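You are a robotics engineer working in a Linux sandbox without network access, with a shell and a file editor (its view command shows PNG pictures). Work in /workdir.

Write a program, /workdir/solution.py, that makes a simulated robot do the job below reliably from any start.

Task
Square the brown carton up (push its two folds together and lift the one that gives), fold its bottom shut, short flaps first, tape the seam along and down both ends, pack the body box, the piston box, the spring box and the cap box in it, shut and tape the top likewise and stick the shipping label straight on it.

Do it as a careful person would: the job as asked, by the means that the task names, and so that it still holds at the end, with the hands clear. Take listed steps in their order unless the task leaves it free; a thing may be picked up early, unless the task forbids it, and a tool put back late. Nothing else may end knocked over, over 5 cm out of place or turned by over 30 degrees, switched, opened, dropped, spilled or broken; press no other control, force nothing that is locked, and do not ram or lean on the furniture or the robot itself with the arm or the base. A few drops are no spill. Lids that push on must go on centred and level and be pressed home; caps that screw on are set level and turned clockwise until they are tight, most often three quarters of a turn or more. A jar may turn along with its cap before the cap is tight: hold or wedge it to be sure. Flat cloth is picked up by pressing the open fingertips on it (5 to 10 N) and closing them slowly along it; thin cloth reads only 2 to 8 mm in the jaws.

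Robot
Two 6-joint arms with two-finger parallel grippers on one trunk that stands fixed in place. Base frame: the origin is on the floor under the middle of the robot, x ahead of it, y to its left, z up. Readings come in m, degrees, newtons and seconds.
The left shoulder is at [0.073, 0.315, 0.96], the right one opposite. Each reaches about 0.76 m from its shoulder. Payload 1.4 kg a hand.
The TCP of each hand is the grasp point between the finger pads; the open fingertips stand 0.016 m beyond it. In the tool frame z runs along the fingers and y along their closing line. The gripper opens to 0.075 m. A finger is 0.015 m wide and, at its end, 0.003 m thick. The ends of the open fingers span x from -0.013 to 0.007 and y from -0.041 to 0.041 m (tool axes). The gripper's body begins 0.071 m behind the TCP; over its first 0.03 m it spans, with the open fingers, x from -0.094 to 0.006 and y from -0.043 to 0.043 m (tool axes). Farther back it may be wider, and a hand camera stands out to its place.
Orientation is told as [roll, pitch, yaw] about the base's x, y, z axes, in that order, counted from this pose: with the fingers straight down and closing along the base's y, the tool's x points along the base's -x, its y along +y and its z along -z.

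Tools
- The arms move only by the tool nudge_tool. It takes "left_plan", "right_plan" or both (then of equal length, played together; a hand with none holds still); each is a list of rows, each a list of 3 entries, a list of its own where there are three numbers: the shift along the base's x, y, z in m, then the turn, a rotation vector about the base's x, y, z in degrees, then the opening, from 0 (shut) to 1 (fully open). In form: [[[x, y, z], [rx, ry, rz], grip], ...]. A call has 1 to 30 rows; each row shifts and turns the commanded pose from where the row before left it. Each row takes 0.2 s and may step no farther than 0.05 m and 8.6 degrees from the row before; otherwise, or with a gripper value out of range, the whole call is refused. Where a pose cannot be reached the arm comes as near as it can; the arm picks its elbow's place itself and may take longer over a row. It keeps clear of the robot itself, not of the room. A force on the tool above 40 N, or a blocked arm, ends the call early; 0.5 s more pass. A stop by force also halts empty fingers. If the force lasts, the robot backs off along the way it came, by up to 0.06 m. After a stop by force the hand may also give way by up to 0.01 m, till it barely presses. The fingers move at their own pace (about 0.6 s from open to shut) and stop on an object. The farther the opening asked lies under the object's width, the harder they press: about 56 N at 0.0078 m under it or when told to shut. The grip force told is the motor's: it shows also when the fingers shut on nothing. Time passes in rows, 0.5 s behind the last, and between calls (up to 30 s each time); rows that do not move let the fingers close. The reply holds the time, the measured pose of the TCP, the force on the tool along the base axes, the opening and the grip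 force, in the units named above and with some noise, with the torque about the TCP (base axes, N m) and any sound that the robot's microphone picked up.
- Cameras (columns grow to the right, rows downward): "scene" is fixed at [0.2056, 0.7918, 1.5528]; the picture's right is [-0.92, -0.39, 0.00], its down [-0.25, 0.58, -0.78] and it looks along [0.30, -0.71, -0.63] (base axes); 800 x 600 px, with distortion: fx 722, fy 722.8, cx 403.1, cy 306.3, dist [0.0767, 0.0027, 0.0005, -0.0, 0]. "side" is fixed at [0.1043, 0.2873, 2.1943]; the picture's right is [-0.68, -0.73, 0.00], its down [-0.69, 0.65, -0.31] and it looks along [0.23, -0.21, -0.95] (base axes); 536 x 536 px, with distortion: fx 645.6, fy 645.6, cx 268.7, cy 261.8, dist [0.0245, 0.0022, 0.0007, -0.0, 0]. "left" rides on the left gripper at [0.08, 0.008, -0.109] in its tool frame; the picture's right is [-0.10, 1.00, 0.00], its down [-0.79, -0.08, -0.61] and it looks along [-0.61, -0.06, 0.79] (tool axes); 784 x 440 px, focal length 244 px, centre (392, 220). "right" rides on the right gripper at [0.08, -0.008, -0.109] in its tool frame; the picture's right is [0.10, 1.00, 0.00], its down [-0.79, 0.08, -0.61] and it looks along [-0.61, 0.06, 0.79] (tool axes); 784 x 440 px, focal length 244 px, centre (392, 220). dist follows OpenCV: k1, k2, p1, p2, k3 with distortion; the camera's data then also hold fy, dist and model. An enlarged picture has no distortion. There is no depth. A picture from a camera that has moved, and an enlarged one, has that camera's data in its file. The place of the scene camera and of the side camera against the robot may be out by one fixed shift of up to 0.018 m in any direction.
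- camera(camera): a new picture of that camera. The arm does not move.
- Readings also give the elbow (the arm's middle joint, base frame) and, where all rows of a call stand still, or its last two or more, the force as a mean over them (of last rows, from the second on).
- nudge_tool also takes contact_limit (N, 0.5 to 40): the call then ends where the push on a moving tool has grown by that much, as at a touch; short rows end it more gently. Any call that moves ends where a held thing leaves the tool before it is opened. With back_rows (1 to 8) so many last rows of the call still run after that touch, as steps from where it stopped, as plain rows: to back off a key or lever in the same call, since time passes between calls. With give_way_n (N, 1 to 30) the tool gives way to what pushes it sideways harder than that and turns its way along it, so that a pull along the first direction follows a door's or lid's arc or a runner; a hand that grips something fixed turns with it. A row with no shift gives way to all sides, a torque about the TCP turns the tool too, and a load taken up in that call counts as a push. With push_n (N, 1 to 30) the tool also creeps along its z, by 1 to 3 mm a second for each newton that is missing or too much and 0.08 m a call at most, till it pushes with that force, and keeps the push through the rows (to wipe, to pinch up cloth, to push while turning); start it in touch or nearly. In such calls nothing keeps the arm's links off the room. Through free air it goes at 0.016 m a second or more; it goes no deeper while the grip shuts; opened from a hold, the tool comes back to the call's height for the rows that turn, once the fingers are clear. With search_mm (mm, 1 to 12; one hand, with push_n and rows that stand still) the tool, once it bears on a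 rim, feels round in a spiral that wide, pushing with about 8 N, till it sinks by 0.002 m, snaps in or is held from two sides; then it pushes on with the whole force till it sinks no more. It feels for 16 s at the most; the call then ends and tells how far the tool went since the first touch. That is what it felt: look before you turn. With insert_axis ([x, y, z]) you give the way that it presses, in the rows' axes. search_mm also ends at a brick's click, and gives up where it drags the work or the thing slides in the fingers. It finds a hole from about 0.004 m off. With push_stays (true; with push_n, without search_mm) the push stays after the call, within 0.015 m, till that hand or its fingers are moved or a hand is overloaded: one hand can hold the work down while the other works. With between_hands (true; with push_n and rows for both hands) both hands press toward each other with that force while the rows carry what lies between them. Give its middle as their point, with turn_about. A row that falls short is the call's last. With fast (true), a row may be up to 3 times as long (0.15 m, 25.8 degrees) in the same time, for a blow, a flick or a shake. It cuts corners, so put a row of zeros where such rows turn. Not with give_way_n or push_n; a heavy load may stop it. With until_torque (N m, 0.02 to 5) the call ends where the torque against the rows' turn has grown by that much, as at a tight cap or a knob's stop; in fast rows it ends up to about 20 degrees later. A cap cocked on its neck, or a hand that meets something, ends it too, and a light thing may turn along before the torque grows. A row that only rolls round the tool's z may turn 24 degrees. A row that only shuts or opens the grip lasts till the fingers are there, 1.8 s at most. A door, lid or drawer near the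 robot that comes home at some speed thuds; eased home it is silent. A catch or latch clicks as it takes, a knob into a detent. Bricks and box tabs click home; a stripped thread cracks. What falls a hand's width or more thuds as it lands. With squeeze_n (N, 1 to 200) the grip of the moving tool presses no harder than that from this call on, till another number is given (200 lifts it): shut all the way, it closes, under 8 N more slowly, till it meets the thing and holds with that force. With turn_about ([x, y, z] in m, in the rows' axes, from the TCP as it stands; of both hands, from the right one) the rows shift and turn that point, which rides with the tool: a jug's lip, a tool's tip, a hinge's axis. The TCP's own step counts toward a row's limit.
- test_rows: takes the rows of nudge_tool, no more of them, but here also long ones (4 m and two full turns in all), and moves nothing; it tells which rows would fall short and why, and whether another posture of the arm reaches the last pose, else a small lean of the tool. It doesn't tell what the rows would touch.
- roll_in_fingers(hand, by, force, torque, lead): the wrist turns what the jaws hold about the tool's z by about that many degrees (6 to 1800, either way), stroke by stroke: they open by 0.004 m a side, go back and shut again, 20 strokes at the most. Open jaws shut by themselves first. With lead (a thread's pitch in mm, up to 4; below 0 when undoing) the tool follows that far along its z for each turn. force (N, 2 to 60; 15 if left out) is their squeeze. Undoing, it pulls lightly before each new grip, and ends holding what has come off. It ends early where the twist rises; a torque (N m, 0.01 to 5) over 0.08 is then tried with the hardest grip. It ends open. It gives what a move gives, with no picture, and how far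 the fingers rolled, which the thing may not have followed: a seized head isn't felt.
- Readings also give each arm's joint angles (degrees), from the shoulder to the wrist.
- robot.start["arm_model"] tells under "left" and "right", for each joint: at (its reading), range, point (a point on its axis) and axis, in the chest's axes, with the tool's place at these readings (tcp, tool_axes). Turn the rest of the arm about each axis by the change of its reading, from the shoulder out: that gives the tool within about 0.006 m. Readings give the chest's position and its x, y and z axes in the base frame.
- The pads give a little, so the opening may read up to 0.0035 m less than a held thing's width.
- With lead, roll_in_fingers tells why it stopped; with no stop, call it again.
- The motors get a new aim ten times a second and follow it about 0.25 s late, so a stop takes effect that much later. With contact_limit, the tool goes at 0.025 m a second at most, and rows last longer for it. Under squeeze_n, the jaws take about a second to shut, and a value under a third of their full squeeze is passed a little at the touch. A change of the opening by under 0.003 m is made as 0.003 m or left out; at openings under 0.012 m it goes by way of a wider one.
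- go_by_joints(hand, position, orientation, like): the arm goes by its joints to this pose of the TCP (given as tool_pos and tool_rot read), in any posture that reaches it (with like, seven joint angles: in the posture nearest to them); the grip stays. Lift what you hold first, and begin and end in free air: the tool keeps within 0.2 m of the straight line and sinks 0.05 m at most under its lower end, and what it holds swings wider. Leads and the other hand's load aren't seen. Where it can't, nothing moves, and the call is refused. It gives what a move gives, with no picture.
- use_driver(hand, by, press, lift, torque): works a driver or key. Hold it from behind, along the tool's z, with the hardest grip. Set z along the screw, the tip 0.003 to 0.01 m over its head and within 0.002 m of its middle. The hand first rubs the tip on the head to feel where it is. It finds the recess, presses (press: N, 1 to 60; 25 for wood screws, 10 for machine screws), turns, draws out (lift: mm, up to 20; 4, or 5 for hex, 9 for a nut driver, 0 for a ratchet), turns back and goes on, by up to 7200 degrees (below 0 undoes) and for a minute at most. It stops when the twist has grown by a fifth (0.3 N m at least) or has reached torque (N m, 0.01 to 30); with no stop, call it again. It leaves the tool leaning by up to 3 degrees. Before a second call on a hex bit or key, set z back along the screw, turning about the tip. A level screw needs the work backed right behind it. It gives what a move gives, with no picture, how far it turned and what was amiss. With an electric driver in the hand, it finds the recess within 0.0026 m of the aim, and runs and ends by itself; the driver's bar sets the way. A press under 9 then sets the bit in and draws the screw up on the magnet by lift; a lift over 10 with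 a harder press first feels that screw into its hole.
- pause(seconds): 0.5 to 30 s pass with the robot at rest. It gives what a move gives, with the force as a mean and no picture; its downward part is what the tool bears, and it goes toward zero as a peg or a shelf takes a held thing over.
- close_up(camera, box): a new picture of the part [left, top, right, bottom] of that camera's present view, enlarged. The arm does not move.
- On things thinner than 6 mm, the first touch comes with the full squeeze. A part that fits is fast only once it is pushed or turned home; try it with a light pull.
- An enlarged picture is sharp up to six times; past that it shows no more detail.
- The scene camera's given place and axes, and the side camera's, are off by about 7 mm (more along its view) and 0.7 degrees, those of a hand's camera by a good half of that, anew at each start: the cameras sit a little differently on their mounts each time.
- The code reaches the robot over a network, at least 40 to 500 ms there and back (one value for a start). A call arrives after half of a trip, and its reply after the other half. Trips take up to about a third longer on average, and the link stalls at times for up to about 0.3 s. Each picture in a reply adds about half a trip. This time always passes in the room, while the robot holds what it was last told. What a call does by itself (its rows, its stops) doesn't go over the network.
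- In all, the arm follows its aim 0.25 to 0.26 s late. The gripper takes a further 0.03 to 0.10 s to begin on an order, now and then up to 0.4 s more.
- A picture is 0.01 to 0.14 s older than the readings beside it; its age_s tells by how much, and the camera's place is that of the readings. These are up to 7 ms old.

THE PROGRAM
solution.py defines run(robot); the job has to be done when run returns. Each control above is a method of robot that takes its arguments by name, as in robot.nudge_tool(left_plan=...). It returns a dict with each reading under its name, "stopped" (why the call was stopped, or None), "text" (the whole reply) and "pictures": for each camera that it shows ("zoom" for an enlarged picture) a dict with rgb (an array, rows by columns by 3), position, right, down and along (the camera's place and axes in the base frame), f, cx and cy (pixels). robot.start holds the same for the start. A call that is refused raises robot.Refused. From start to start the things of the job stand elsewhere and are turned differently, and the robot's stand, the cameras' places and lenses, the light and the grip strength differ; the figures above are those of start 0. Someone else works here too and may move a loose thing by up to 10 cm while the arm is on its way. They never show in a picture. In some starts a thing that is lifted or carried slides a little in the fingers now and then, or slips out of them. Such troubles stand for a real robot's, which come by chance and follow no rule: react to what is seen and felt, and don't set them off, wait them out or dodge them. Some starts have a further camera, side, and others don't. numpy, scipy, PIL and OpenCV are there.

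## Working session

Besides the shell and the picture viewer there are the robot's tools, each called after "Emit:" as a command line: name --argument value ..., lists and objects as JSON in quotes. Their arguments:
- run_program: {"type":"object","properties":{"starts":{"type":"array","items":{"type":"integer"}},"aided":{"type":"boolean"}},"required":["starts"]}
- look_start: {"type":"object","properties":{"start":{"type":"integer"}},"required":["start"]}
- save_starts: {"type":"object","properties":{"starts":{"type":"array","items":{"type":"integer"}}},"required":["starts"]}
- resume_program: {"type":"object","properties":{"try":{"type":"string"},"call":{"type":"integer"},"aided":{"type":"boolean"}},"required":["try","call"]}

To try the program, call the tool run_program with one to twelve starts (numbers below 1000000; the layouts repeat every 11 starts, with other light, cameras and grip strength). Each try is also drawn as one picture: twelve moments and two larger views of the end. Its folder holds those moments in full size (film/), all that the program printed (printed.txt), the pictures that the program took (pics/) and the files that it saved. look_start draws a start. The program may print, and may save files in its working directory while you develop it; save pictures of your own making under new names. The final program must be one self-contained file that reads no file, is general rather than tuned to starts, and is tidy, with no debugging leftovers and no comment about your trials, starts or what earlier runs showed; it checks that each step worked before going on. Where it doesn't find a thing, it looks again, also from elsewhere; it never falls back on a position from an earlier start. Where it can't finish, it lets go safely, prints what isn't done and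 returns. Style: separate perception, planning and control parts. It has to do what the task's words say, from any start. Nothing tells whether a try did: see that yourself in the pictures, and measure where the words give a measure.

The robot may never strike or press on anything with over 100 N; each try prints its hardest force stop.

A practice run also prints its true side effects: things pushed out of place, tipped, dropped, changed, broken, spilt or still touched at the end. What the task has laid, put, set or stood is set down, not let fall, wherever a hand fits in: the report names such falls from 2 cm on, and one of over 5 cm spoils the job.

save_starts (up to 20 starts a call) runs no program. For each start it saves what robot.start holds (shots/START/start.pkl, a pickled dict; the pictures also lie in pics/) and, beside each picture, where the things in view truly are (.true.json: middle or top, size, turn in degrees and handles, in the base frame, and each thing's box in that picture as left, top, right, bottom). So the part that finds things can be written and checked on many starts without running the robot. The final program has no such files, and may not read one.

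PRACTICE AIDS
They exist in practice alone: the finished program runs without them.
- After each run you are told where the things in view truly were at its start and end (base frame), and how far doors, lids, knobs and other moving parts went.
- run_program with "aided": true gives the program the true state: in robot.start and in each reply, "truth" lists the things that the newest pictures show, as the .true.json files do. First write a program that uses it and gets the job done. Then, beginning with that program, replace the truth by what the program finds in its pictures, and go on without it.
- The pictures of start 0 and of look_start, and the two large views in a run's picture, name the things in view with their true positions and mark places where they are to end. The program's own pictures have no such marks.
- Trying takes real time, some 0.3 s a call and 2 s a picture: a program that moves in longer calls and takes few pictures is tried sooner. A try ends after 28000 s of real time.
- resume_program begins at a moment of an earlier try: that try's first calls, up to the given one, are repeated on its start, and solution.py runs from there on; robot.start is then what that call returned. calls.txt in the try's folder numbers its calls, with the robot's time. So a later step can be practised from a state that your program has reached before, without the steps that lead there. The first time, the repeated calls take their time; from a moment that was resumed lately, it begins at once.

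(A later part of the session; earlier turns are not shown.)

```bash
cd /workdir && cat src/control.py
```

```text
# ---------------------------------------------------------------------------
# Control
# ---------------------------------------------------------------------------

JOINT_DRAG = np.array([0.22, 0.9, 0.45, 0.45, 0.58, 0.42])
NO_FORCE = np.zeros(3)
MAX_GIVE, HIDDEN_GIVE = 0.098, 0.0007
# An arm counts as blocked if it rests too far from its order: it may lag by so much, and by so much more for each newton that it pushes with.
FREE_LAG, LAG_PER_NEWTON, LOADED_LAG = 0.034, 0.005, 0.045


class Failed(Exception):
    """A step of the job did not work."""


class Arms:
    """Moves the two soft arms, aiming off so that they stand where wanted and push as wanted."""

    def __init__(self, robot):
        self.robot = robot
        self.reading = robot.start
        self.offset = {hand: np.zeros(9) for hand in SIDE}
        self.order = {hand: self._told(hand) for hand in SIDE}
        self.goal = {hand: (self.pose(hand), NO_FORCE) for hand in SIDE}
        self.drag = {hand: np.zeros(6) for hand in SIDE}
        self.trim = {hand: np.zeros(6) for hand in SIDE}
        self.grip = {hand: min(1.0, self.width(hand) / FULL_OPENING) for hand in SIDE}
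        self.point = {hand: FINGERTIP for hand in SIDE}
        self.load = {hand: None for hand in SIDE}
        self.held = {hand: None for hand in SIDE}
        self.astray = set()
        self.sounds = ''

    def _told(self, hand):
        return Pose(self.reading[hand + '_tool_pos'], from_rpy(self.reading[hand + '_tool_rot']))

    def joints(self, hand):
        return true_joints(hand, self._told(hand), self.offset[hand])

    def pose(self, hand):
        return forward(hand, self.joints(hand))

    def tip(self, hand):
        return self.pose(hand) * self.point[hand]

    def touch(self, hand):
        """Where the tip of a pushing hand is: the links give a little, which the readings do not show."""
        return self.tip(hand) - HIDDEN_GIVE * self.goal[hand][1]

    def width(self, hand):
        return self.reading[hand + '_width']

    def force(self, hand):
        return np.array(self.reading[hand + '_force'], float)

    def heard(self, sound):
        """Whether there was this sound since the last time of asking."""
        sounds, self.sounds = self.sounds, ''
        return sound in sounds

    def idle(self):
        """The hands that neither hold nor push anything."""
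        return [hand for hand in SIDE if not self.goal[hand][1].any() and self.held[hand] is None and self.load[hand] is None]

    def shape(self, hand):
        return hand_spheres(self.width(hand), self.held[hand])

    def spheres(self, hand):
        return arm_spheres(hand, self.joints(hand), self.shape(hand))

    def _bearing(self, hand, q):
        """The joints' torques that carry the hand's load."""
        middle, weight = self.load[hand] or (FINGERTIP, 0.0)
        return jacobian(hand, q, middle)[2] * weight

    def _rebase(self, hand):
        """A stop makes the arm's pose its order; a load has pulled it part of the way down since."""
        q = self.joints(hand)
        sunk = 0.6 * np.degrees(self._bearing(hand, q) / JOINT_STIFFNESS) if self.width(hand) > 0.01 else 0.0
        self.order[hand] = told_pose(hand, q + sunk, self.offset[hand])
        self.goal[hand] = self.pose(hand), NO_FORCE
        self.astray.add(hand)

    def _regain(self, hand):
        """Make sure of the order of an arm in free air that has been stopped."""
        order = self.order[hand]
        try:
            self.reading = self.robot.go_by_joints(hand=hand, position=order.p.tolist(), orientation=to_rpy(order.R).tolist(),
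                                                   like=list(self.reading[hand + '_joint angles']))
            self.astray.discard(hand)
        except self.robot.Refused:
            pass
        log('   ! regain', _N[0], hand, hand not in self.astray, self.pose(hand).gap(self.goal[hand][0]))  #DEV

    def _aimed(self, hand, q, step, force):
        """The order under which the arm, arriving by this step, stands at q and pushes with this force."""
        self.drag[hand] = np.clip(self.drag[hand] + step / 0.15, -1, 1)
        slope = jacobian(hand, q, self.point[hand])[:3]
        torque = slope.T @ force
        torque /= max(1.0, np.linalg.norm(slope @ (torque / JOINT_STIFFNESS)) / MAX_GIVE)
        if self.load[hand] is None:
            lag = np.linalg.norm(jacobian(hand, q, np.zeros(3))[:3] @ (torque / JOINT_STIFFNESS))
            torque /= max(1.0, (lag - LAG_PER_NEWTON * np.linalg.norm(force)) / FREE_LAG)
        torque = torque + self._bearing(hand, q)
        GIVE.append((hand, np.degrees(torque / JOINT_STIFFNESS), step, np.linalg.norm(jacobian(hand, q, np.zeros(3))[:3] @ (torque / JOINT_STIFFNESS))))  #DEV
        return told_pose(hand, q + np.degrees(torque / JOINT_STIFFNESS) + JOINT_DRAG * self.drag[hand] + self.trim[hand], self.offset[hand])

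    def _eased(self, hand, q):
        """An order that leaves a loaded arm standing at q without lagging too far: friction holds it there."""
        order, here = self.order[hand], told_pose(hand, q, self.offset[hand])
        least = told_pose(hand, q + 0.88 * np.degrees(self._bearing(hand, q) / JOINT_STIFFNESS), self.offset[hand])
        lag, sag = order.gap(here)[0], least.gap(here)[0]
        if self.load[hand] is None or lag < max(LOADED_LAG, sag) + 0.002:
            return order
        return order.toward(least, min(1.0, (lag - LOADED_LAG) / (lag - sag)))

    def _row_count(self, aims, stride):
        gaps = [self.order[hand].gap(aim) for hand, aim in aims.items()]
        return max(1, *(math.ceil(max(distance, angle / 172) / stride) for distance, angle in gaps))

    def _extend(self, plans, aims, count):
        """Add so many rows that take the hands' orders to these aims."""
        for hand, aim in aims.items():
            order, self.order[hand] = self.order[hand], aim
            plans[hand] += [[((aim.p - order.p) / count).tolist(), (rotvec(aim.R @ order.R.T) / count).tolist(), float(self.grip[hand])]] * count

    def _send(self, plans, ends, hold, options):
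        """Run rows that end at these joint angles. Gives the reason if they did not run to the end."""
        eased = {hand: self._eased(hand, q) for hand, q in ends.items()}
        easing = any(eased[hand] is not self.order[hand] for hand in ends)
        if hold or easing:
            self._extend(plans, {hand: self.order[hand] for hand in ends}, max(hold, 2 * easing))
        if easing:
            self._extend(plans, eased, self._row_count(eased, 0.049))
        self.reading = self.robot.nudge_tool(**{hand + '_plan': rows for hand, rows in plans.items()}, **options)
        LAG[:] = [easing, {hand: self.order[hand].gap(self._told(hand))[0] for hand in ends if self.load[hand]}]  #DEV
        text = self.reading['text']
        self.sounds += ''.join(line for line in text.splitlines() if line.startswith('heard'))
        for hand in SIDE:
            if self.reading['stopped'] or hand + ' hand out of reach' in text:
                self._rebase(hand)
        return self.reading['stopped'] or ('out of reach' if 'out of reach' in text else None)

    def _play(self, ways, grips, hold, stride=0.049, **options):
        """Run lists of (joint angles, force), one for each moving hand. Gives the reason if they did not run to the end."""
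        orders = {hand: [] for hand in ways}
        for hand, way in ways.items():
            last = inverse(hand, self.goal[hand][0])[0]
            for q, force in way:
                orders[hand].append(self._aimed(hand, q, q - last, force))
                last = q
            self.goal[hand] = (forward(hand, last), way[-1][1])
            self.grip[hand] = grips.get(hand, self.grip[hand])
        plans, rows, stop = {hand: [] for hand in ways}, 0, None
        room = 30 - max(hold, 2) - 2
        for k in range(len(next(iter(orders.values())))):
            aims = {hand: orders[hand][k] for hand in ways}
            if rows and rows + self._row_count(aims, stride) > room:
                stop = self._send(plans, {hand: way[k - 1][0] for hand, way in ways.items()}, 0, options)
                plans, rows = {hand: [] for hand in ways}, 0
                if stop:
                    break
            count = max(min(self._row_count(aims, stride), room), self._row_count(aims, 0.049))
            self._extend(plans, aims, count)
            rows += count
        else:
            stop = self._send(plans, {hand: way[-1][0] for hand, way in ways.items()}, hold, options)
        trace(self, ways)  #DEV
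        return stop

    def move(self, left=None, right=None, grips=None, step=0.03, turn=6.0, hold=1, **options):
        """Go in straight lines through poses, or (pose, force) pairs; two hands keep in step."""
        grips = grips or {}
        keys = {hand: [key if isinstance(key, tuple) else (key, NO_FORCE) for key in (way if isinstance(way, list) else [way])]
                for hand, way in (('left', left), ('right', right)) if way is not None}
        count = max([len(way) for way in keys.values()] + [1])
        for hand in grips:
            keys.setdefault(hand, [self.goal[hand]])
        keys = {hand: [self.goal[hand]] + way + way[-1:] * (count - len(way)) for hand, way in keys.items()}
        ways = {hand: [] for hand in keys}
        for k in range(count):
            legs = {hand: way[k:k + 2] for hand, way in keys.items()}
            n = max(1, *(math.ceil(max(*(np.array(a.gap(b)) / (step, turn)), np.linalg.norm(g - f) / 2.5) - 1e-6)
                         for (a, f), (b, g) in legs.values()))
            for hand, ((a, f), (b, g)) in legs.items():
                ways[hand] += [(inverse(hand, a.toward(b, s))[0], f + s * (g - f)) for s in np.arange(1, n + 1) / n]
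        self._follow(ways, grips, hold, **options)

    def _follow(self, ways, grips, hold, **options):
        """Run these ways. After a harmless stop, go on once more, slowly, from where the arms have got to."""
        pushing = {hand: (inverse(hand, pose)[0], force) for hand, (pose, force) in self.goal.items() if force.any()}
        stop = self._play(ways, grips, hold, **options)
        if stop and 'force' not in stop and not ('held thing' in stop and any(self.load.values())):
            reached = np.argmin(sum(np.abs([q - self.joints(hand) for q, _ in way]).max(axis=1) for hand, way in ways.items()))
            rest = {hand: way[reached:] for hand, way in ways.items()}
            kept = {hand: [key] * len(next(iter(rest.values()))) for hand, key in pushing.items()}
            stop = self._play({**kept, **rest}, grips, hold, **{**options, 'stride': 0.012})
        if stop and stop != 'out of reach':
            raise Failed('an arm was stopped')

    def steer(self, keys, extra, spare):
        """Go to each hand's (pose, expected force), pushing with `extra` besides, and correct that by the miss, up to `spare`."""
        self.move(**{hand: (pose, force + extra.get(hand, NO_FORCE)) for hand, (pose, force) in keys.items()}, hold=0)
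        for hand, (pose, _) in keys.items():
            slope = jacobian(hand, self.joints(hand), self.point[hand])[:3]
            give = slope / JOINT_STIFFNESS @ slope.T + 0.001 * np.eye(3)
            force = extra.get(hand, NO_FORCE) + 0.7 * np.linalg.solve(give, pose * self.point[hand] - self.tip(hand))
            extra[hand] = force * spare / max(spare, np.linalg.norm(force))

    def push(self, hold=1, **forces):
        """Push with these forces from where the hands stand."""
        self.move(**{hand: (self.pose(hand), force) for hand, force in forces.items()}, hold=hold)

    def feel_down(self, *hands, reach=0.024, drift=NO_FORCE):
        """Lower hands in small steps till each meets something. Gives the heights at which they stand then."""
        free, going = {hand: self.force(hand)[2] for hand in hands}, list(hands)
        for _ in range(round(reach / 0.002)):
            self.move(**{hand: self.goal[hand][0].shifted(0.002 * (drift - Z)) for hand in going}, step=0.001, hold=0)
            going = [hand for hand in going if self.force(hand)[2] < max(free[hand], 0) + 4 and self.pose(hand).p[2] < self.goal[hand][0].p[2] + 0.007]
            if DRY: going = [hand for hand in going if self.tip(hand)[2] > TABLE_Z + 0.001]  #DEV
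            if not going:
                return [self.tip(hand)[2] for hand in hands]
        raise Failed('a hand met nothing')

    def settle(self, *hands, within=0.0015):
        """Correct the aim of hands in free air till they stand where they were sent."""
        for _ in range(3):
            errors = {hand: inverse(hand, self.goal[hand][0])[0] - self.joints(hand) for hand in hands
                      if np.linalg.norm(self.goal[hand][0] * self.point[hand] - self.tip(hand)) > within}
            if not errors:
                return
            for hand, error in errors.items():
                onward = error * self.drag[hand] > 0.05
                self.trim[hand] = np.clip(self.trim[hand] + np.where(onward, error, 0), -1.5, 1.5)
                self.drag[hand] = np.where(np.abs(error) > 0.1, np.sign(error), self.drag[hand])
            self.move(**{hand: self.goal[hand] for hand in errors}, hold=0, stride=0.012)

    def set_grip(self, hold=3, **grips):
        self.move(grips=grips, hold=hold)

    def wait(self, seconds):
        self.reading = self.robot.pause(seconds=seconds)

    def travel(self, room, left=None, right=None, grips=None):
        """Go through free air to these poses, round the room's blocks and each other."""
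        grips = grips or {}
        goals = {hand: pose for hand, pose in (('left', left), ('right', right)) if pose is not None}
        for hand in goals:
            self.trim[hand] = np.zeros(6)
            if hand in self.astray:
                self._regain(hand)
        shapes = {hand: hand_spheres(max(self.width(hand), FULL_OPENING * grips.get(hand, 0)), self.held[hand]) for hand in SIDE}
        options = []
        for turns in itertools.permutations(goals):
            spheres, ways, gap = {hand: self.spheres(hand) for hand in SIDE}, {}, 1.0
            for hand in turns:
                ways[hand], least = route(hand, self.pose(hand), goals[hand], room, shapes[hand], spheres[OTHER[hand]])
                spheres[hand], gap = arm_spheres(hand, ways[hand][-1], shapes[hand]), min(gap, least)
            options.append((gap, ways))
            if gap > 0.012:
                break
        gap, ways = max(options, key=lambda option: option[0])
        if gap < 0.012: log('   !! route gap', round(gap, 3), list(ways))  #DEV
        ends = [arm_spheres(hand, ways[hand][-1], shapes[hand]) if hand in ways else self.spheres(hand) for hand in SIDE]
        if min(gap, clearance(*ends)) < -0.01:
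            raise Failed('there is no free way for the arms')
        count = max(len(way) for way in ways.values())
        together = {hand: way + way[-1:] * (count - len(way)) for hand, way in ways.items()}
        legs = [{hand: way} for hand, way in ways.items()]
        if len(ways) == 2 and all(clearance(arm_spheres('left', a, shapes['left']), arm_spheres('right', b, shapes['right'])) > 0.05
                                  for a, b in zip(together['left'], together['right'])):
            legs = [together]
        shutting = {hand: grip for hand, grip in grips.items() if grip < self.grip[hand]}
        opening = {hand: grip for hand, grip in grips.items() if hand not in shutting}
        for leg in legs:
            if self._play({hand: [(q, NO_FORCE) for q in way] for hand, way in leg.items()}, opening, 1):
                raise Failed('an arm was stopped on its way')
        for hand, pose in goals.items():
            if self.pose(hand).gap(pose)[0] > 0.025:
                self._regain(hand)
        if shutting:
            self.move(grips=shutting, hold=2)

    def picture(self, camera, box=None):
        reply = self.robot.camera(camera=camera) if box is None else self.robot.close_up(camera=camera, box=[int(v) for v in box])
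        seen(self, reply)  #DEV
        return reply['pictures'][camera if box is None else 'zoom']
```

```bash
cd /workdir && cat src/steps.py | head -420
```

```text
# ---------------------------------------------------------------------------
# Control: the steps of the job
# ---------------------------------------------------------------------------

GUN_WEIGHT, CARTON_WEIGHT, GOODS_WEIGHT = 4.0, 1.0, 1.0
GOODS_SQUEEZE, FULL_SQUEEZE = 32, 200
SPRING_BACK, HOLDS = 56.0, 3
BOTTOM, TOP = -1, 1
# For each end that is to come up: how the carton best lies before, as its heading, and the leeway in x, y and that heading.
HANDY = {BOTTOM: (30, (-0.03, 0.01), (-0.06, -0.02), (-12, 15)), TOP: (-42, (0, 0.08), (-0.05, 0.06), (-8, 10))}


class Packer:
    def __init__(self, robot):
        self.arms, self.world = Arms(robot), World()
        self.eyes = Eyes(self.arms, self.world)
        self.stand = self.taping_grasp = self.gun_in_hand = self.seam_hold = self.patch = None
        self.taken = None  # the thing in a hand: its name, where it lay and how it is held
        self.maybe = []  # further states (pose, opening, flaps) that a mishap may have left the carton in

    # Mishaps

    def attempt(self, step, *args, tries=3):
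        """Do a step; after a mishap, let go and do it again."""
        for count in range(1, tries + 1):
            try:
                if count > 1:
                    self.let_go()
                self.maybe = []
                return step(*args)
            except Failed as trouble:
                if count == tries:
                    raise
                print('Trying again:', trouble)
                log('!! RETRY', _N[0], step.__name__, trouble)  #DEV

    def let_go(self):
        """Take the hands off the work, put back what they hold, and see how the carton stands."""
        arms, world = self.arms, self.world
        arms.point, stopped_at = dict.fromkeys(SIDE, FINGERTIP), {hand: arms.pose(hand) for hand in SIDE}
        arms.load.update({hand: None for hand in SIDE if arms.held[hand] is None or arms.width(hand) < 0.01})
        arms.move(**stopped_at)
        for hand in SIDE:
            if arms.held[hand] is not None:
                arms.set_grip(hold=6, **{hand: 0})
            if arms.held[hand] is None or arms.width(hand) < 0.01:
                arms.held[hand] = arms.load[hand] = None
                arms.move(grips={hand: min(1.0, (arms.width(hand) + 0.02) / FULL_OPENING)}, hold=3, squeeze_n=FULL_SQUEEZE)
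        self.withdraw(**{hand: 0.02 * Z - 0.04 * arms.pose(hand).R[:, 2] if hand in arms.idle() else 0.05 * Z for hand in SIDE})
        self.eyes.follow('carton', *self.maybe)
        arms.travel(world.room(), **{hand: REST[hand] for hand in arms.idle()})
        if self.taken:
            self.put_back(stopped_at, *self.taken)
        self.find('carton', *self.maybe)

    def put_back(self, stopped_at, name, place, grasp):
        """Return a thing to where it lay, or see where it is if it has left the hand."""
        arms, hand = self.arms, 'right' if name == 'gun' else 'left'
        if arms.held[hand] is None:
            self.taken = None
            below = stopped_at[hand] * grasp.inv()
            self.world.note(name, Pose((*below.p[:2], place.p[2]), rot(Z, heading(below.R[:, 0]))))
            self.find(name, (place, self.world.opening, self.world.flaps))
        elif name == 'gun':
            self.put_gun(place)
        else:
            self.return_goods(name, place, grasp)
        arms.travel(self.world.room(), **REST)

    # Looking and getting about

    def survey(self):
        """Find all things, and tune the cameras and the arms to each other on them; anew if one is moved meanwhile."""
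        arms, eyes, world, views = self.arms, self.eyes, self.world, []
        for lookout in LOOKOUTS:
            arms.travel(UNKNOWN_ROOM, **lookout)
            views += eyes.take(*eyes.cameras.fixed, *SIDE)
            missing = eyes.discover(views)
            if not missing:
                break
        else:
            raise Failed('the %s is not to be seen' % missing[0])
        arms.travel(world.room(), **REST)
        for _ in range(3):
            for hand in SIDE:
                for pose in plan_survey(world, hand, arms.joints(hand), 12):
                    arms.travel(world.room(), **{hand: pose})
                    views += eyes.take(hand)
                arms.travel(world.room(), **{hand: REST[hand]})
            agreed = eyes.calibrate(views)
            views = eyes.take(*eyes.cameras.fixed, *SIDE)
            if not eyes.review(['carton', 'gun', 'label', *GOODS], views) and agreed:
                gauge(self)  #DEV
                return
            log('!! RETRY', _N[0], 'survey', agreed)  #DEV
        raise Failed('the pictures do not agree')

    def find(self, name, *states):
        """See where a thing is; where it does not show, look again from elsewhere."""
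        arms, world = self.arms, self.world
        if self.eyes.follow(name, *states):
            return
        idle, target = arms.idle(), world.things()[name].p
        arms.travel(world.room(), **{hand: REST[hand] for hand in idle})
        if self.eyes.follow(name, *states):
            return
        for hand in idle:
            arms.travel(world.room(), **{hand: plan_look(world.room(), hand, target, target + (-0.14, 0.2 * SIDE[hand], 0.27), arms.shape(hand))})
            found = self.eyes.follow(name, *states)
            arms.travel(world.room(), **{hand: REST[hand]})
            if found:
                return
        raise Failed('the %s is not to be seen' % name)

    def close_in(self, name, go, within=0.005):
        """Plan and go near a thing by `go`, and anew if it is then seen elsewhere. Gives what `go` gives."""
        for _ in range(4):
            before, plan = self.world.things()[name], go()
            goals = dict(self.arms.goal)
            self.find(name)
            distance, angle = before.gap(self.world.things()[name])
            if distance + 0.001 * angle < within and all(goals[hand] is self.arms.goal[hand] for hand in SIDE):
                return plan
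            log('   ! moved', name, distance, angle)  #DEV
        raise Failed('the %s does not stay in place' % name)

    def approach(self, grips, **goals):
        """Travel to free poses near the given ones; each goal is a pose and the way to stand off from it."""
        room = self.world.room()
        self.arms.travel(room, **{hand: standing_off(room, hand, *goal, hand_spheres(grips[hand] * FULL_OPENING)) for hand, goal in goals.items()},
                         grips=grips)

    def withdraw(self, **shifts):
        """Take the hands off the work, each about this way."""
        arms, room = self.arms, self.world.room()
        arms.move(**{hand: standing_off(room, hand, arms.goal[hand][0], shift, arms.shape(hand)) for hand, shift in shifts.items()}, step=0.02)

    # The tape gun

    def take_gun(self, grasp):
        arms, world = self.arms, self.world
        self.close_in('gun', lambda: arms.travel(world.room(), right=(world.gun * grasp).shifted(0.075 * Z), grips={'right': GUN_GRIP}), 0.012)
        hand = world.gun * grasp
        arms.move(right=[hand.shifted(0.05 * Z), hand], step=0.02)
        arms.settle('right', within=0.003)
        arms.set_grip(right=0)
        if not 0.014 < arms.width('right') < 0.03:
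            raise Failed('the tape gun is not in the hand')
        self.gun_in_hand = arms.pose('right').inv() * world.gun
        arms.held['right'] = placed(self.gun_in_hand, GUN_SPHERES)
        arms.load['right'] = self.gun_in_hand.p, GUN_WEIGHT
        self.taken, world.gun = ('gun', world.gun, grasp), None
        arms.move(right=[arms.pose('right').shifted(0.02 * Z), hand.shifted(0.085 * Z)], step=0.015)

    def put_gun(self, pose):
        arms, world = self.arms, self.world
        hand = pose * self.gun_in_hand.inv()
        arms.travel(world.room(), right=hand.shifted(0.085 * Z))
        arms.move(right=hand.shifted(0.012 * Z), step=0.02)
        arms.settle('right', within=0.004)
        arms.load['right'] = self.gun_in_hand.p, 0.0
        arms.move(right=hand, step=0.005)
        arms.load['right'] = arms.held['right'] = self.taken = None
        world.gun = pose
        arms.set_grip(right=GUN_GRIP)
        arms.move(right=hand.shifted(0.075 * Z))
        self.find('gun')

    def move_gun(self, grasp, place):
        self.take_gun(grasp)
        self.put_gun(place)

    def turn_gun_round(self):
        """Leave the gun at its stand, where the hand can take it the way round that taping needs."""
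        world = self.world

        def go():
            world.gun_home = world.gun
            self.stand, self.taping_grasp = plan_gun_stand(world)
            place, grasp = plan_gun_turn(world, self.taping_grasp)
            self.arms.travel(world.room(), REST['left'], (world.gun * grasp).shifted(0.075 * Z), {'left': 0, 'right': GUN_GRIP})
            return grasp, place

        self.attempt(self.move_gun, *self.close_in('gun', go, 0.015))
        self.attempt(self.move_gun, self.taping_grasp, self.stand)

    def put_gun_back(self):
        world = self.world
        self.find('carton')
        place, grasp = plan_gun_turn(world, self.taping_grasp)
        self.attempt(self.move_gun, self.taping_grasp, place)
        self.attempt(self.move_gun, grasp, world.gun_home)

    # Squaring the carton up

    def drag_blank(self, goal):
        arms, world = self.arms, self.world

        def go():
            plan = Dragging.plan(world, goal)
            arms.travel(world.room(), **{hand: plan.hand(hand, 0, 0.05) for hand in SIDE}, grips={'left': 0, 'right': 0})
            return plan

        plan = self.close_in('carton', go, 0.01)
        arms.move(**{hand: [plan.hand(hand, 0, 0.005), (plan.hand(hand, 0), -5 * Z)] for hand in SIDE}, step=0.015)
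        shares = np.linspace(0, 1, 9)
        ways = {hand: [plan.hand(hand, share) for share in shares] for hand in SIDE}
        arms.move(**{hand: [(b, -5 * Z + 2.2 * (b.p - a.p) / (a.gap(b)[0] + 1e-4)) for a, b in zip(way, way[1:])]
                     for hand, way in ways.items()}, step=0.012)
        here = {hand: arms.pose(hand) for hand in SIDE}
        arms.move(**{hand: [(pose, -3 * Z), pose.shifted(0.05 * Z)] for hand, pose in here.items()})
        world.carton = goal
        self.find('carton')

    def place_blank(self):
        world = self.world
        self.find('carton')
        goal = plan_blank(world)
        for _ in range(4):
            distance, angle = (world.carton * Pose(BLANK_MIDDLE)).gap(goal * Pose(BLANK_MIDDLE))
            log('   blank off', distance, angle)  #DEV
            if distance < 0.009 and angle < 4:
                return
            self.drag_blank(goal)

    def lift_fold(self, plan, openings, pinned):
        """Lead the right-hand fold along its arc, pushed toward the other fold at first. The pinning hand leans out of the way."""
        def force(opening):
            radial = rot(Y, -opening) @ X
            return plan.carton.R @ (min(3.0, 0.5 + opening / 14) * cross(radial, Y) - np.interp(opening, (0, 25, 50, 100), (5, 4, 2, 0)) * radial)

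        def pin(opening):
            lean = np.interp(opening, (20, 32), (0, plan.lean - plan.first_lean))
            axes, along = rot(plan.carton.R[:, 0], lean) @ pinned.R, plan.carton.R[:, 0]
            return touching(pinned * FINGERTIP, axes), plan.pin_force(plan.first_lean + lean) - 0.5 * (force(opening) @ along) * along

        self.arms.point['right'] = OUTER_TIP
        self.arms.move([pin(opening) for opening in openings], [(plan.fold(opening), force(opening)) for opening in openings], step=0.01)
        self.arms.point['right'] = FINGERTIP

    def pin_blank(self, plan, table):
        """Slide the left fingertips over the lower flap's edge till they meet the upper flap, and press the lower one down."""
        arms, height = self.arms, 0.0068
        for _ in range(3):
            inward = plan.carton.R @ Y
            arms.move([arms.pose('left').shifted(0.016 * Z), plan.pin(-0.012, table + 0.02), plan.pin(-0.012, table + height)], step=0.006)
            arms.settle('left')
            arms.move(plan.pin(0.007, table + height), step=0.004)
            ledge = arms.feel_down('left', drift=0.8 * inward)[0] - TABLE_Z - table
            log('   ledge', ledge)  #DEV
            if 0.0018 < ledge < 0.0062 or DRY:
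                arms.move(left=(arms.pose('left'), plan.pin_force(plan.first_lean)))
                return arms.goal['left'][0]
            height += 0.0015 if ledge < 0.004 else -0.0015
            arms.move(left=arms.pose('left').shifted(0.004 * Z - 0.01 * inward))
            self.eyes.follow('carton')
            plan.carton = self.world.carton
        raise Failed('the finger does not find the lower flap')

    def open_blank(self):
        arms, world = self.arms, self.world
        beside = vec(0.014, 0, 0)

        def go():
            plan = Squaring.plan(world)
            arms.travel(world.room(), plan.pin(-0.025, 0.06), plan.fold(2, beside + 0.07 * Z), grips={'left': 0, 'right': 1})
            return plan

        plan = self.close_in('carton', go, 0.008)
        plan.carton = world.carton
        arms.move(plan.pin(-0.025, 0.011), plan.fold(2, beside + 0.012 * Z), step=0.015)
        arms.settle('left', 'right', within=0.003)
        arms.point['right'] = OUTER_TIP
        table, plan.floor = np.subtract(arms.feel_down('left', 'right'), TABLE_Z)
        arms.point['right'] = FINGERTIP
        log('   table', table, plan.floor)  #DEV
        arms.move(right=(plan.fold(2, beside), -Z))
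        pinned = self.pin_blank(plan, table)
        self.eyes.follow('carton')
        plan.carton = world.carton
        start = max(2.0, world.opening - 8)
        if start > 2:
            arms.move(right=[plan.fold(opening, beside) for opening in np.linspace(2, start, 4)], step=0.02)
        if start < 20:
            arms.move(right=(plan.fold(start), plan.carton.R @ vec(-5, 0, -1.5)), step=0.005)
            if arms.pose('right').gap(plan.fold(start))[0] > 0.02 and not DRY:
                raise Failed('the blank slides away')
            self.lift_fold(plan, np.linspace(start, 24, 5)[1:], pinned)
            self.eyes.follow('carton', (world.carton, 21, {}))
            if world.opening < 8 or self.eyes.support < 0.7:
                self.lift_fold(plan, [16, 8, 2], pinned)
                world.opening = 2.0
                raise Failed('the carton did not open')
            start = 24
        self.over_bend(plan, start, pinned)

    def over_bend(self, plan, start, pinned):
        """Bend the walls well past square, as they spring back, till they stay square."""
        arms, world = self.arms, self.world
        for _ in range(3):
            self.lift_fold(plan, [start + 4, start + 8, *np.linspace(start + 8, 138, 9)[1:]], pinned)
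            arms.wait(12)
            arms.move(right=[plan.fold(opening) for opening in np.linspace(138, 90, 5)[1:]] + [plan.fold(85, (0.025, 0, 0.01))], step=0.02)
            world.opening, self.maybe = 88, [(world.carton, opening, {}) for opening in (65, 40, 15)]
            self.eyes.follow('carton', *self.maybe)
            if world.opening > 85 or world.carton.gap(plan.carton)[0] > 0.02:
                break
            start = world.opening - 10
        arms.push(left=-1 * Z)
        arms.move(arms.pose('left').shifted(0.03 * Z).backed(0.04), plan.fold(85, (0.04, 0, 0.05)))
        self.find('carton', *self.maybe)
        if world.opening < 82:
            raise Failed('the carton does not stay square')

    def square_up(self):
        if self.world.opening < 8:
            self.place_blank()
            self.mark('blank')  #DEV
        self.open_blank()

    # Turning the carton over

    def bring(self, x, y, seam, end):
        """Stand the carton here with this end up, if need be by way of other places."""
        world, goal = self.world, standing_pose(x, y, seam, end)
        kind = FlapCarrying if world.goods else FlapSliding
        anywhere = range(0, 360, 45), [(-0.03, 0.12), (-0.08, 0.08), (-30, 30)]
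        legs = []

        def go():
            plan, mark = kind.plan(world, goal, end)
            if mark < 0.1 and 'anywhere' not in legs:
                (plan, mark), leg = kind.plan(world, goal, end, *anywhere), 'anywhere'
                if mark < 0.05 and not world.standing() and 'slide' not in legs:
                    bearing, *slack = HANDY[end]
                    turn = rot(Z, bearing - heading(-end * world.carton.R[:, 1]))
                    handy = Pose(world.carton * BODY_MIDDLE, turn @ world.carton.R) * Pose(-BODY_MIDDLE)
                    slide, slide_mark = FlapSliding.plan(world, handy, end, (0,), slack)
                    if slide_mark > mark:
                        plan, leg = slide, 'slide'
            else:
                leg = 'direct'
            hand = plan.hand_name
            self.arms.travel(world.room(), **{OTHER[hand]: REST[OTHER[hand]], hand: plan.hand(0, 0, 0.05)}, grips={hand: FLAP_GRIP})
            return plan, leg

        while len(legs) < 5:
            plan, leg = self.close_in('carton', go, 0.007)
            self.carry_by_flap(plan)
            legs.append(leg)
            distance, angle = (world.carton * Pose(BODY_MIDDLE)).gap(plan.goal * Pose(BODY_MIDDLE))
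            if leg == 'direct' and distance < 0.025 and angle < 10:
                return
        raise Failed('the carton does not get to its place')

    def carry_by_flap(self, plan):
        arms, world, hand = self.arms, self.world, plan.hand_name
        arms.move(**{hand: plan.hand(0, 0)}, step=0.015)
        arms.settle(hand, within=0.002)
        arms.move(**{hand: plan.hand(0, 0.0006 * np.linalg.norm(plan.early))}, grips={hand: 0}, hold=3)
        log('   flap grip', arms.width(hand))  #DEV
        if not 0.001 < arms.width(hand) < 0.009 and not DRY:
            raise Failed('the flap is not in the hand')
        arms.load[hand], self.maybe = (plan.grasp.inv().p, CARTON_WEIGHT), [(pose, world.opening, world.flaps) for pose in (world.carton, plan.goal)]
        arms.move(**{hand: [plan.hand(share) for share in np.linspace(0, 1, 13)]}, step=0.02)
        arms.settle(hand, within=0.003)
        arms.load[hand] = None
        arms.move(**{hand: plan.hand(1, -0.001)}, step=0.008)
        arms.set_grip(**{hand: FLAP_GRIP})
        arms.move(**{hand: plan.hand(1, 0, 0.05)}, step=0.02)
        world.carton = plan.goal
        self.withdraw(**{hand: -0.025 * plan.hand(1, 0).R[:, 2]})
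        self.find('carton', *self.maybe[:1])

    def pinch(self, plan, stages, squeeze=8.0, **pace):
        """Go through stages (stage, lift, distance from the walls) with the carton between the hands."""
        hands = [plan.hands(*stage) for stage in stages]
        self.arms.move([(left, -squeeze * across) for left, _, across in hands], [(right, squeeze * across) for _, right, across in hands], **pace)

    def pinch_carton(self, kind, *args):
        arms, world = self.arms, self.world

        def go():
            plan = kind.plan(world, *args)
            left, right, across = plan.hands(0)
            self.approach({'left': 1, 'right': 1}, left=(left, 0.015 * Z + 0.025 * across), right=(right, 0.015 * Z - 0.025 * across))
            return plan

        plan = self.close_in('carton', go)
        left, right, across = plan.hands(0)
        arms.point = {'left': pad_of(left.R, -across), 'right': pad_of(right.R, across)}
        self.maybe = [(pose, world.opening, world.flaps) for pose in (world.carton, plan.body(90) * plan.carton)]
        self.pinch(plan, [(0, 0, 0.008)], 0, step=0.015)
        arms.settle('left', 'right', within=0.002)
        self.pinch(plan, [(0,)], 1.5, step=0.004)
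        self.pinch(plan, [(0,)])
        return plan

    def leave_carton(self, plan):
        self.pinch(plan, [(90, -0.002, 0), (90, 0, 0.012)], 0, step=0.008)
        self.arms.point = {hand: FINGERTIP for hand in SIDE}
        self.world.carton, across = plan.body(90) * plan.carton, plan.hands(90)[2]
        self.withdraw(left=0.015 * Z + 0.02 * across, right=0.015 * Z - 0.02 * across)
        self.find('carton', *self.maybe[:1])

    def tip_over(self):
        """Lay the carton from its open end on to a short wall."""
        arms, plan = self.arms, self.pinch_carton(Tipping)
        arms.load = {hand: (arms.point[hand], CARTON_WEIGHT / 2) for hand in SIDE}
        for first, last, lift in ((0, 8, 0.0), (8, 30, 0.0), (30, plan.CREST, 0.002), (plan.CREST, 70, 0.002), (70, 90, 0.003)):
            self.pinch(plan, [(tilt, lift) for tilt in np.linspace(first, last, 8)[1:]], step=0.01)
        arms.load = {hand: None for hand in SIDE}
        self.pinch(plan, [(90, -0.005)], step=0.004)
        self.leave_carton(plan)
        if self.world.standing():
            raise Failed('the carton did not tip over')

    def shift_carton(self, goal):
```

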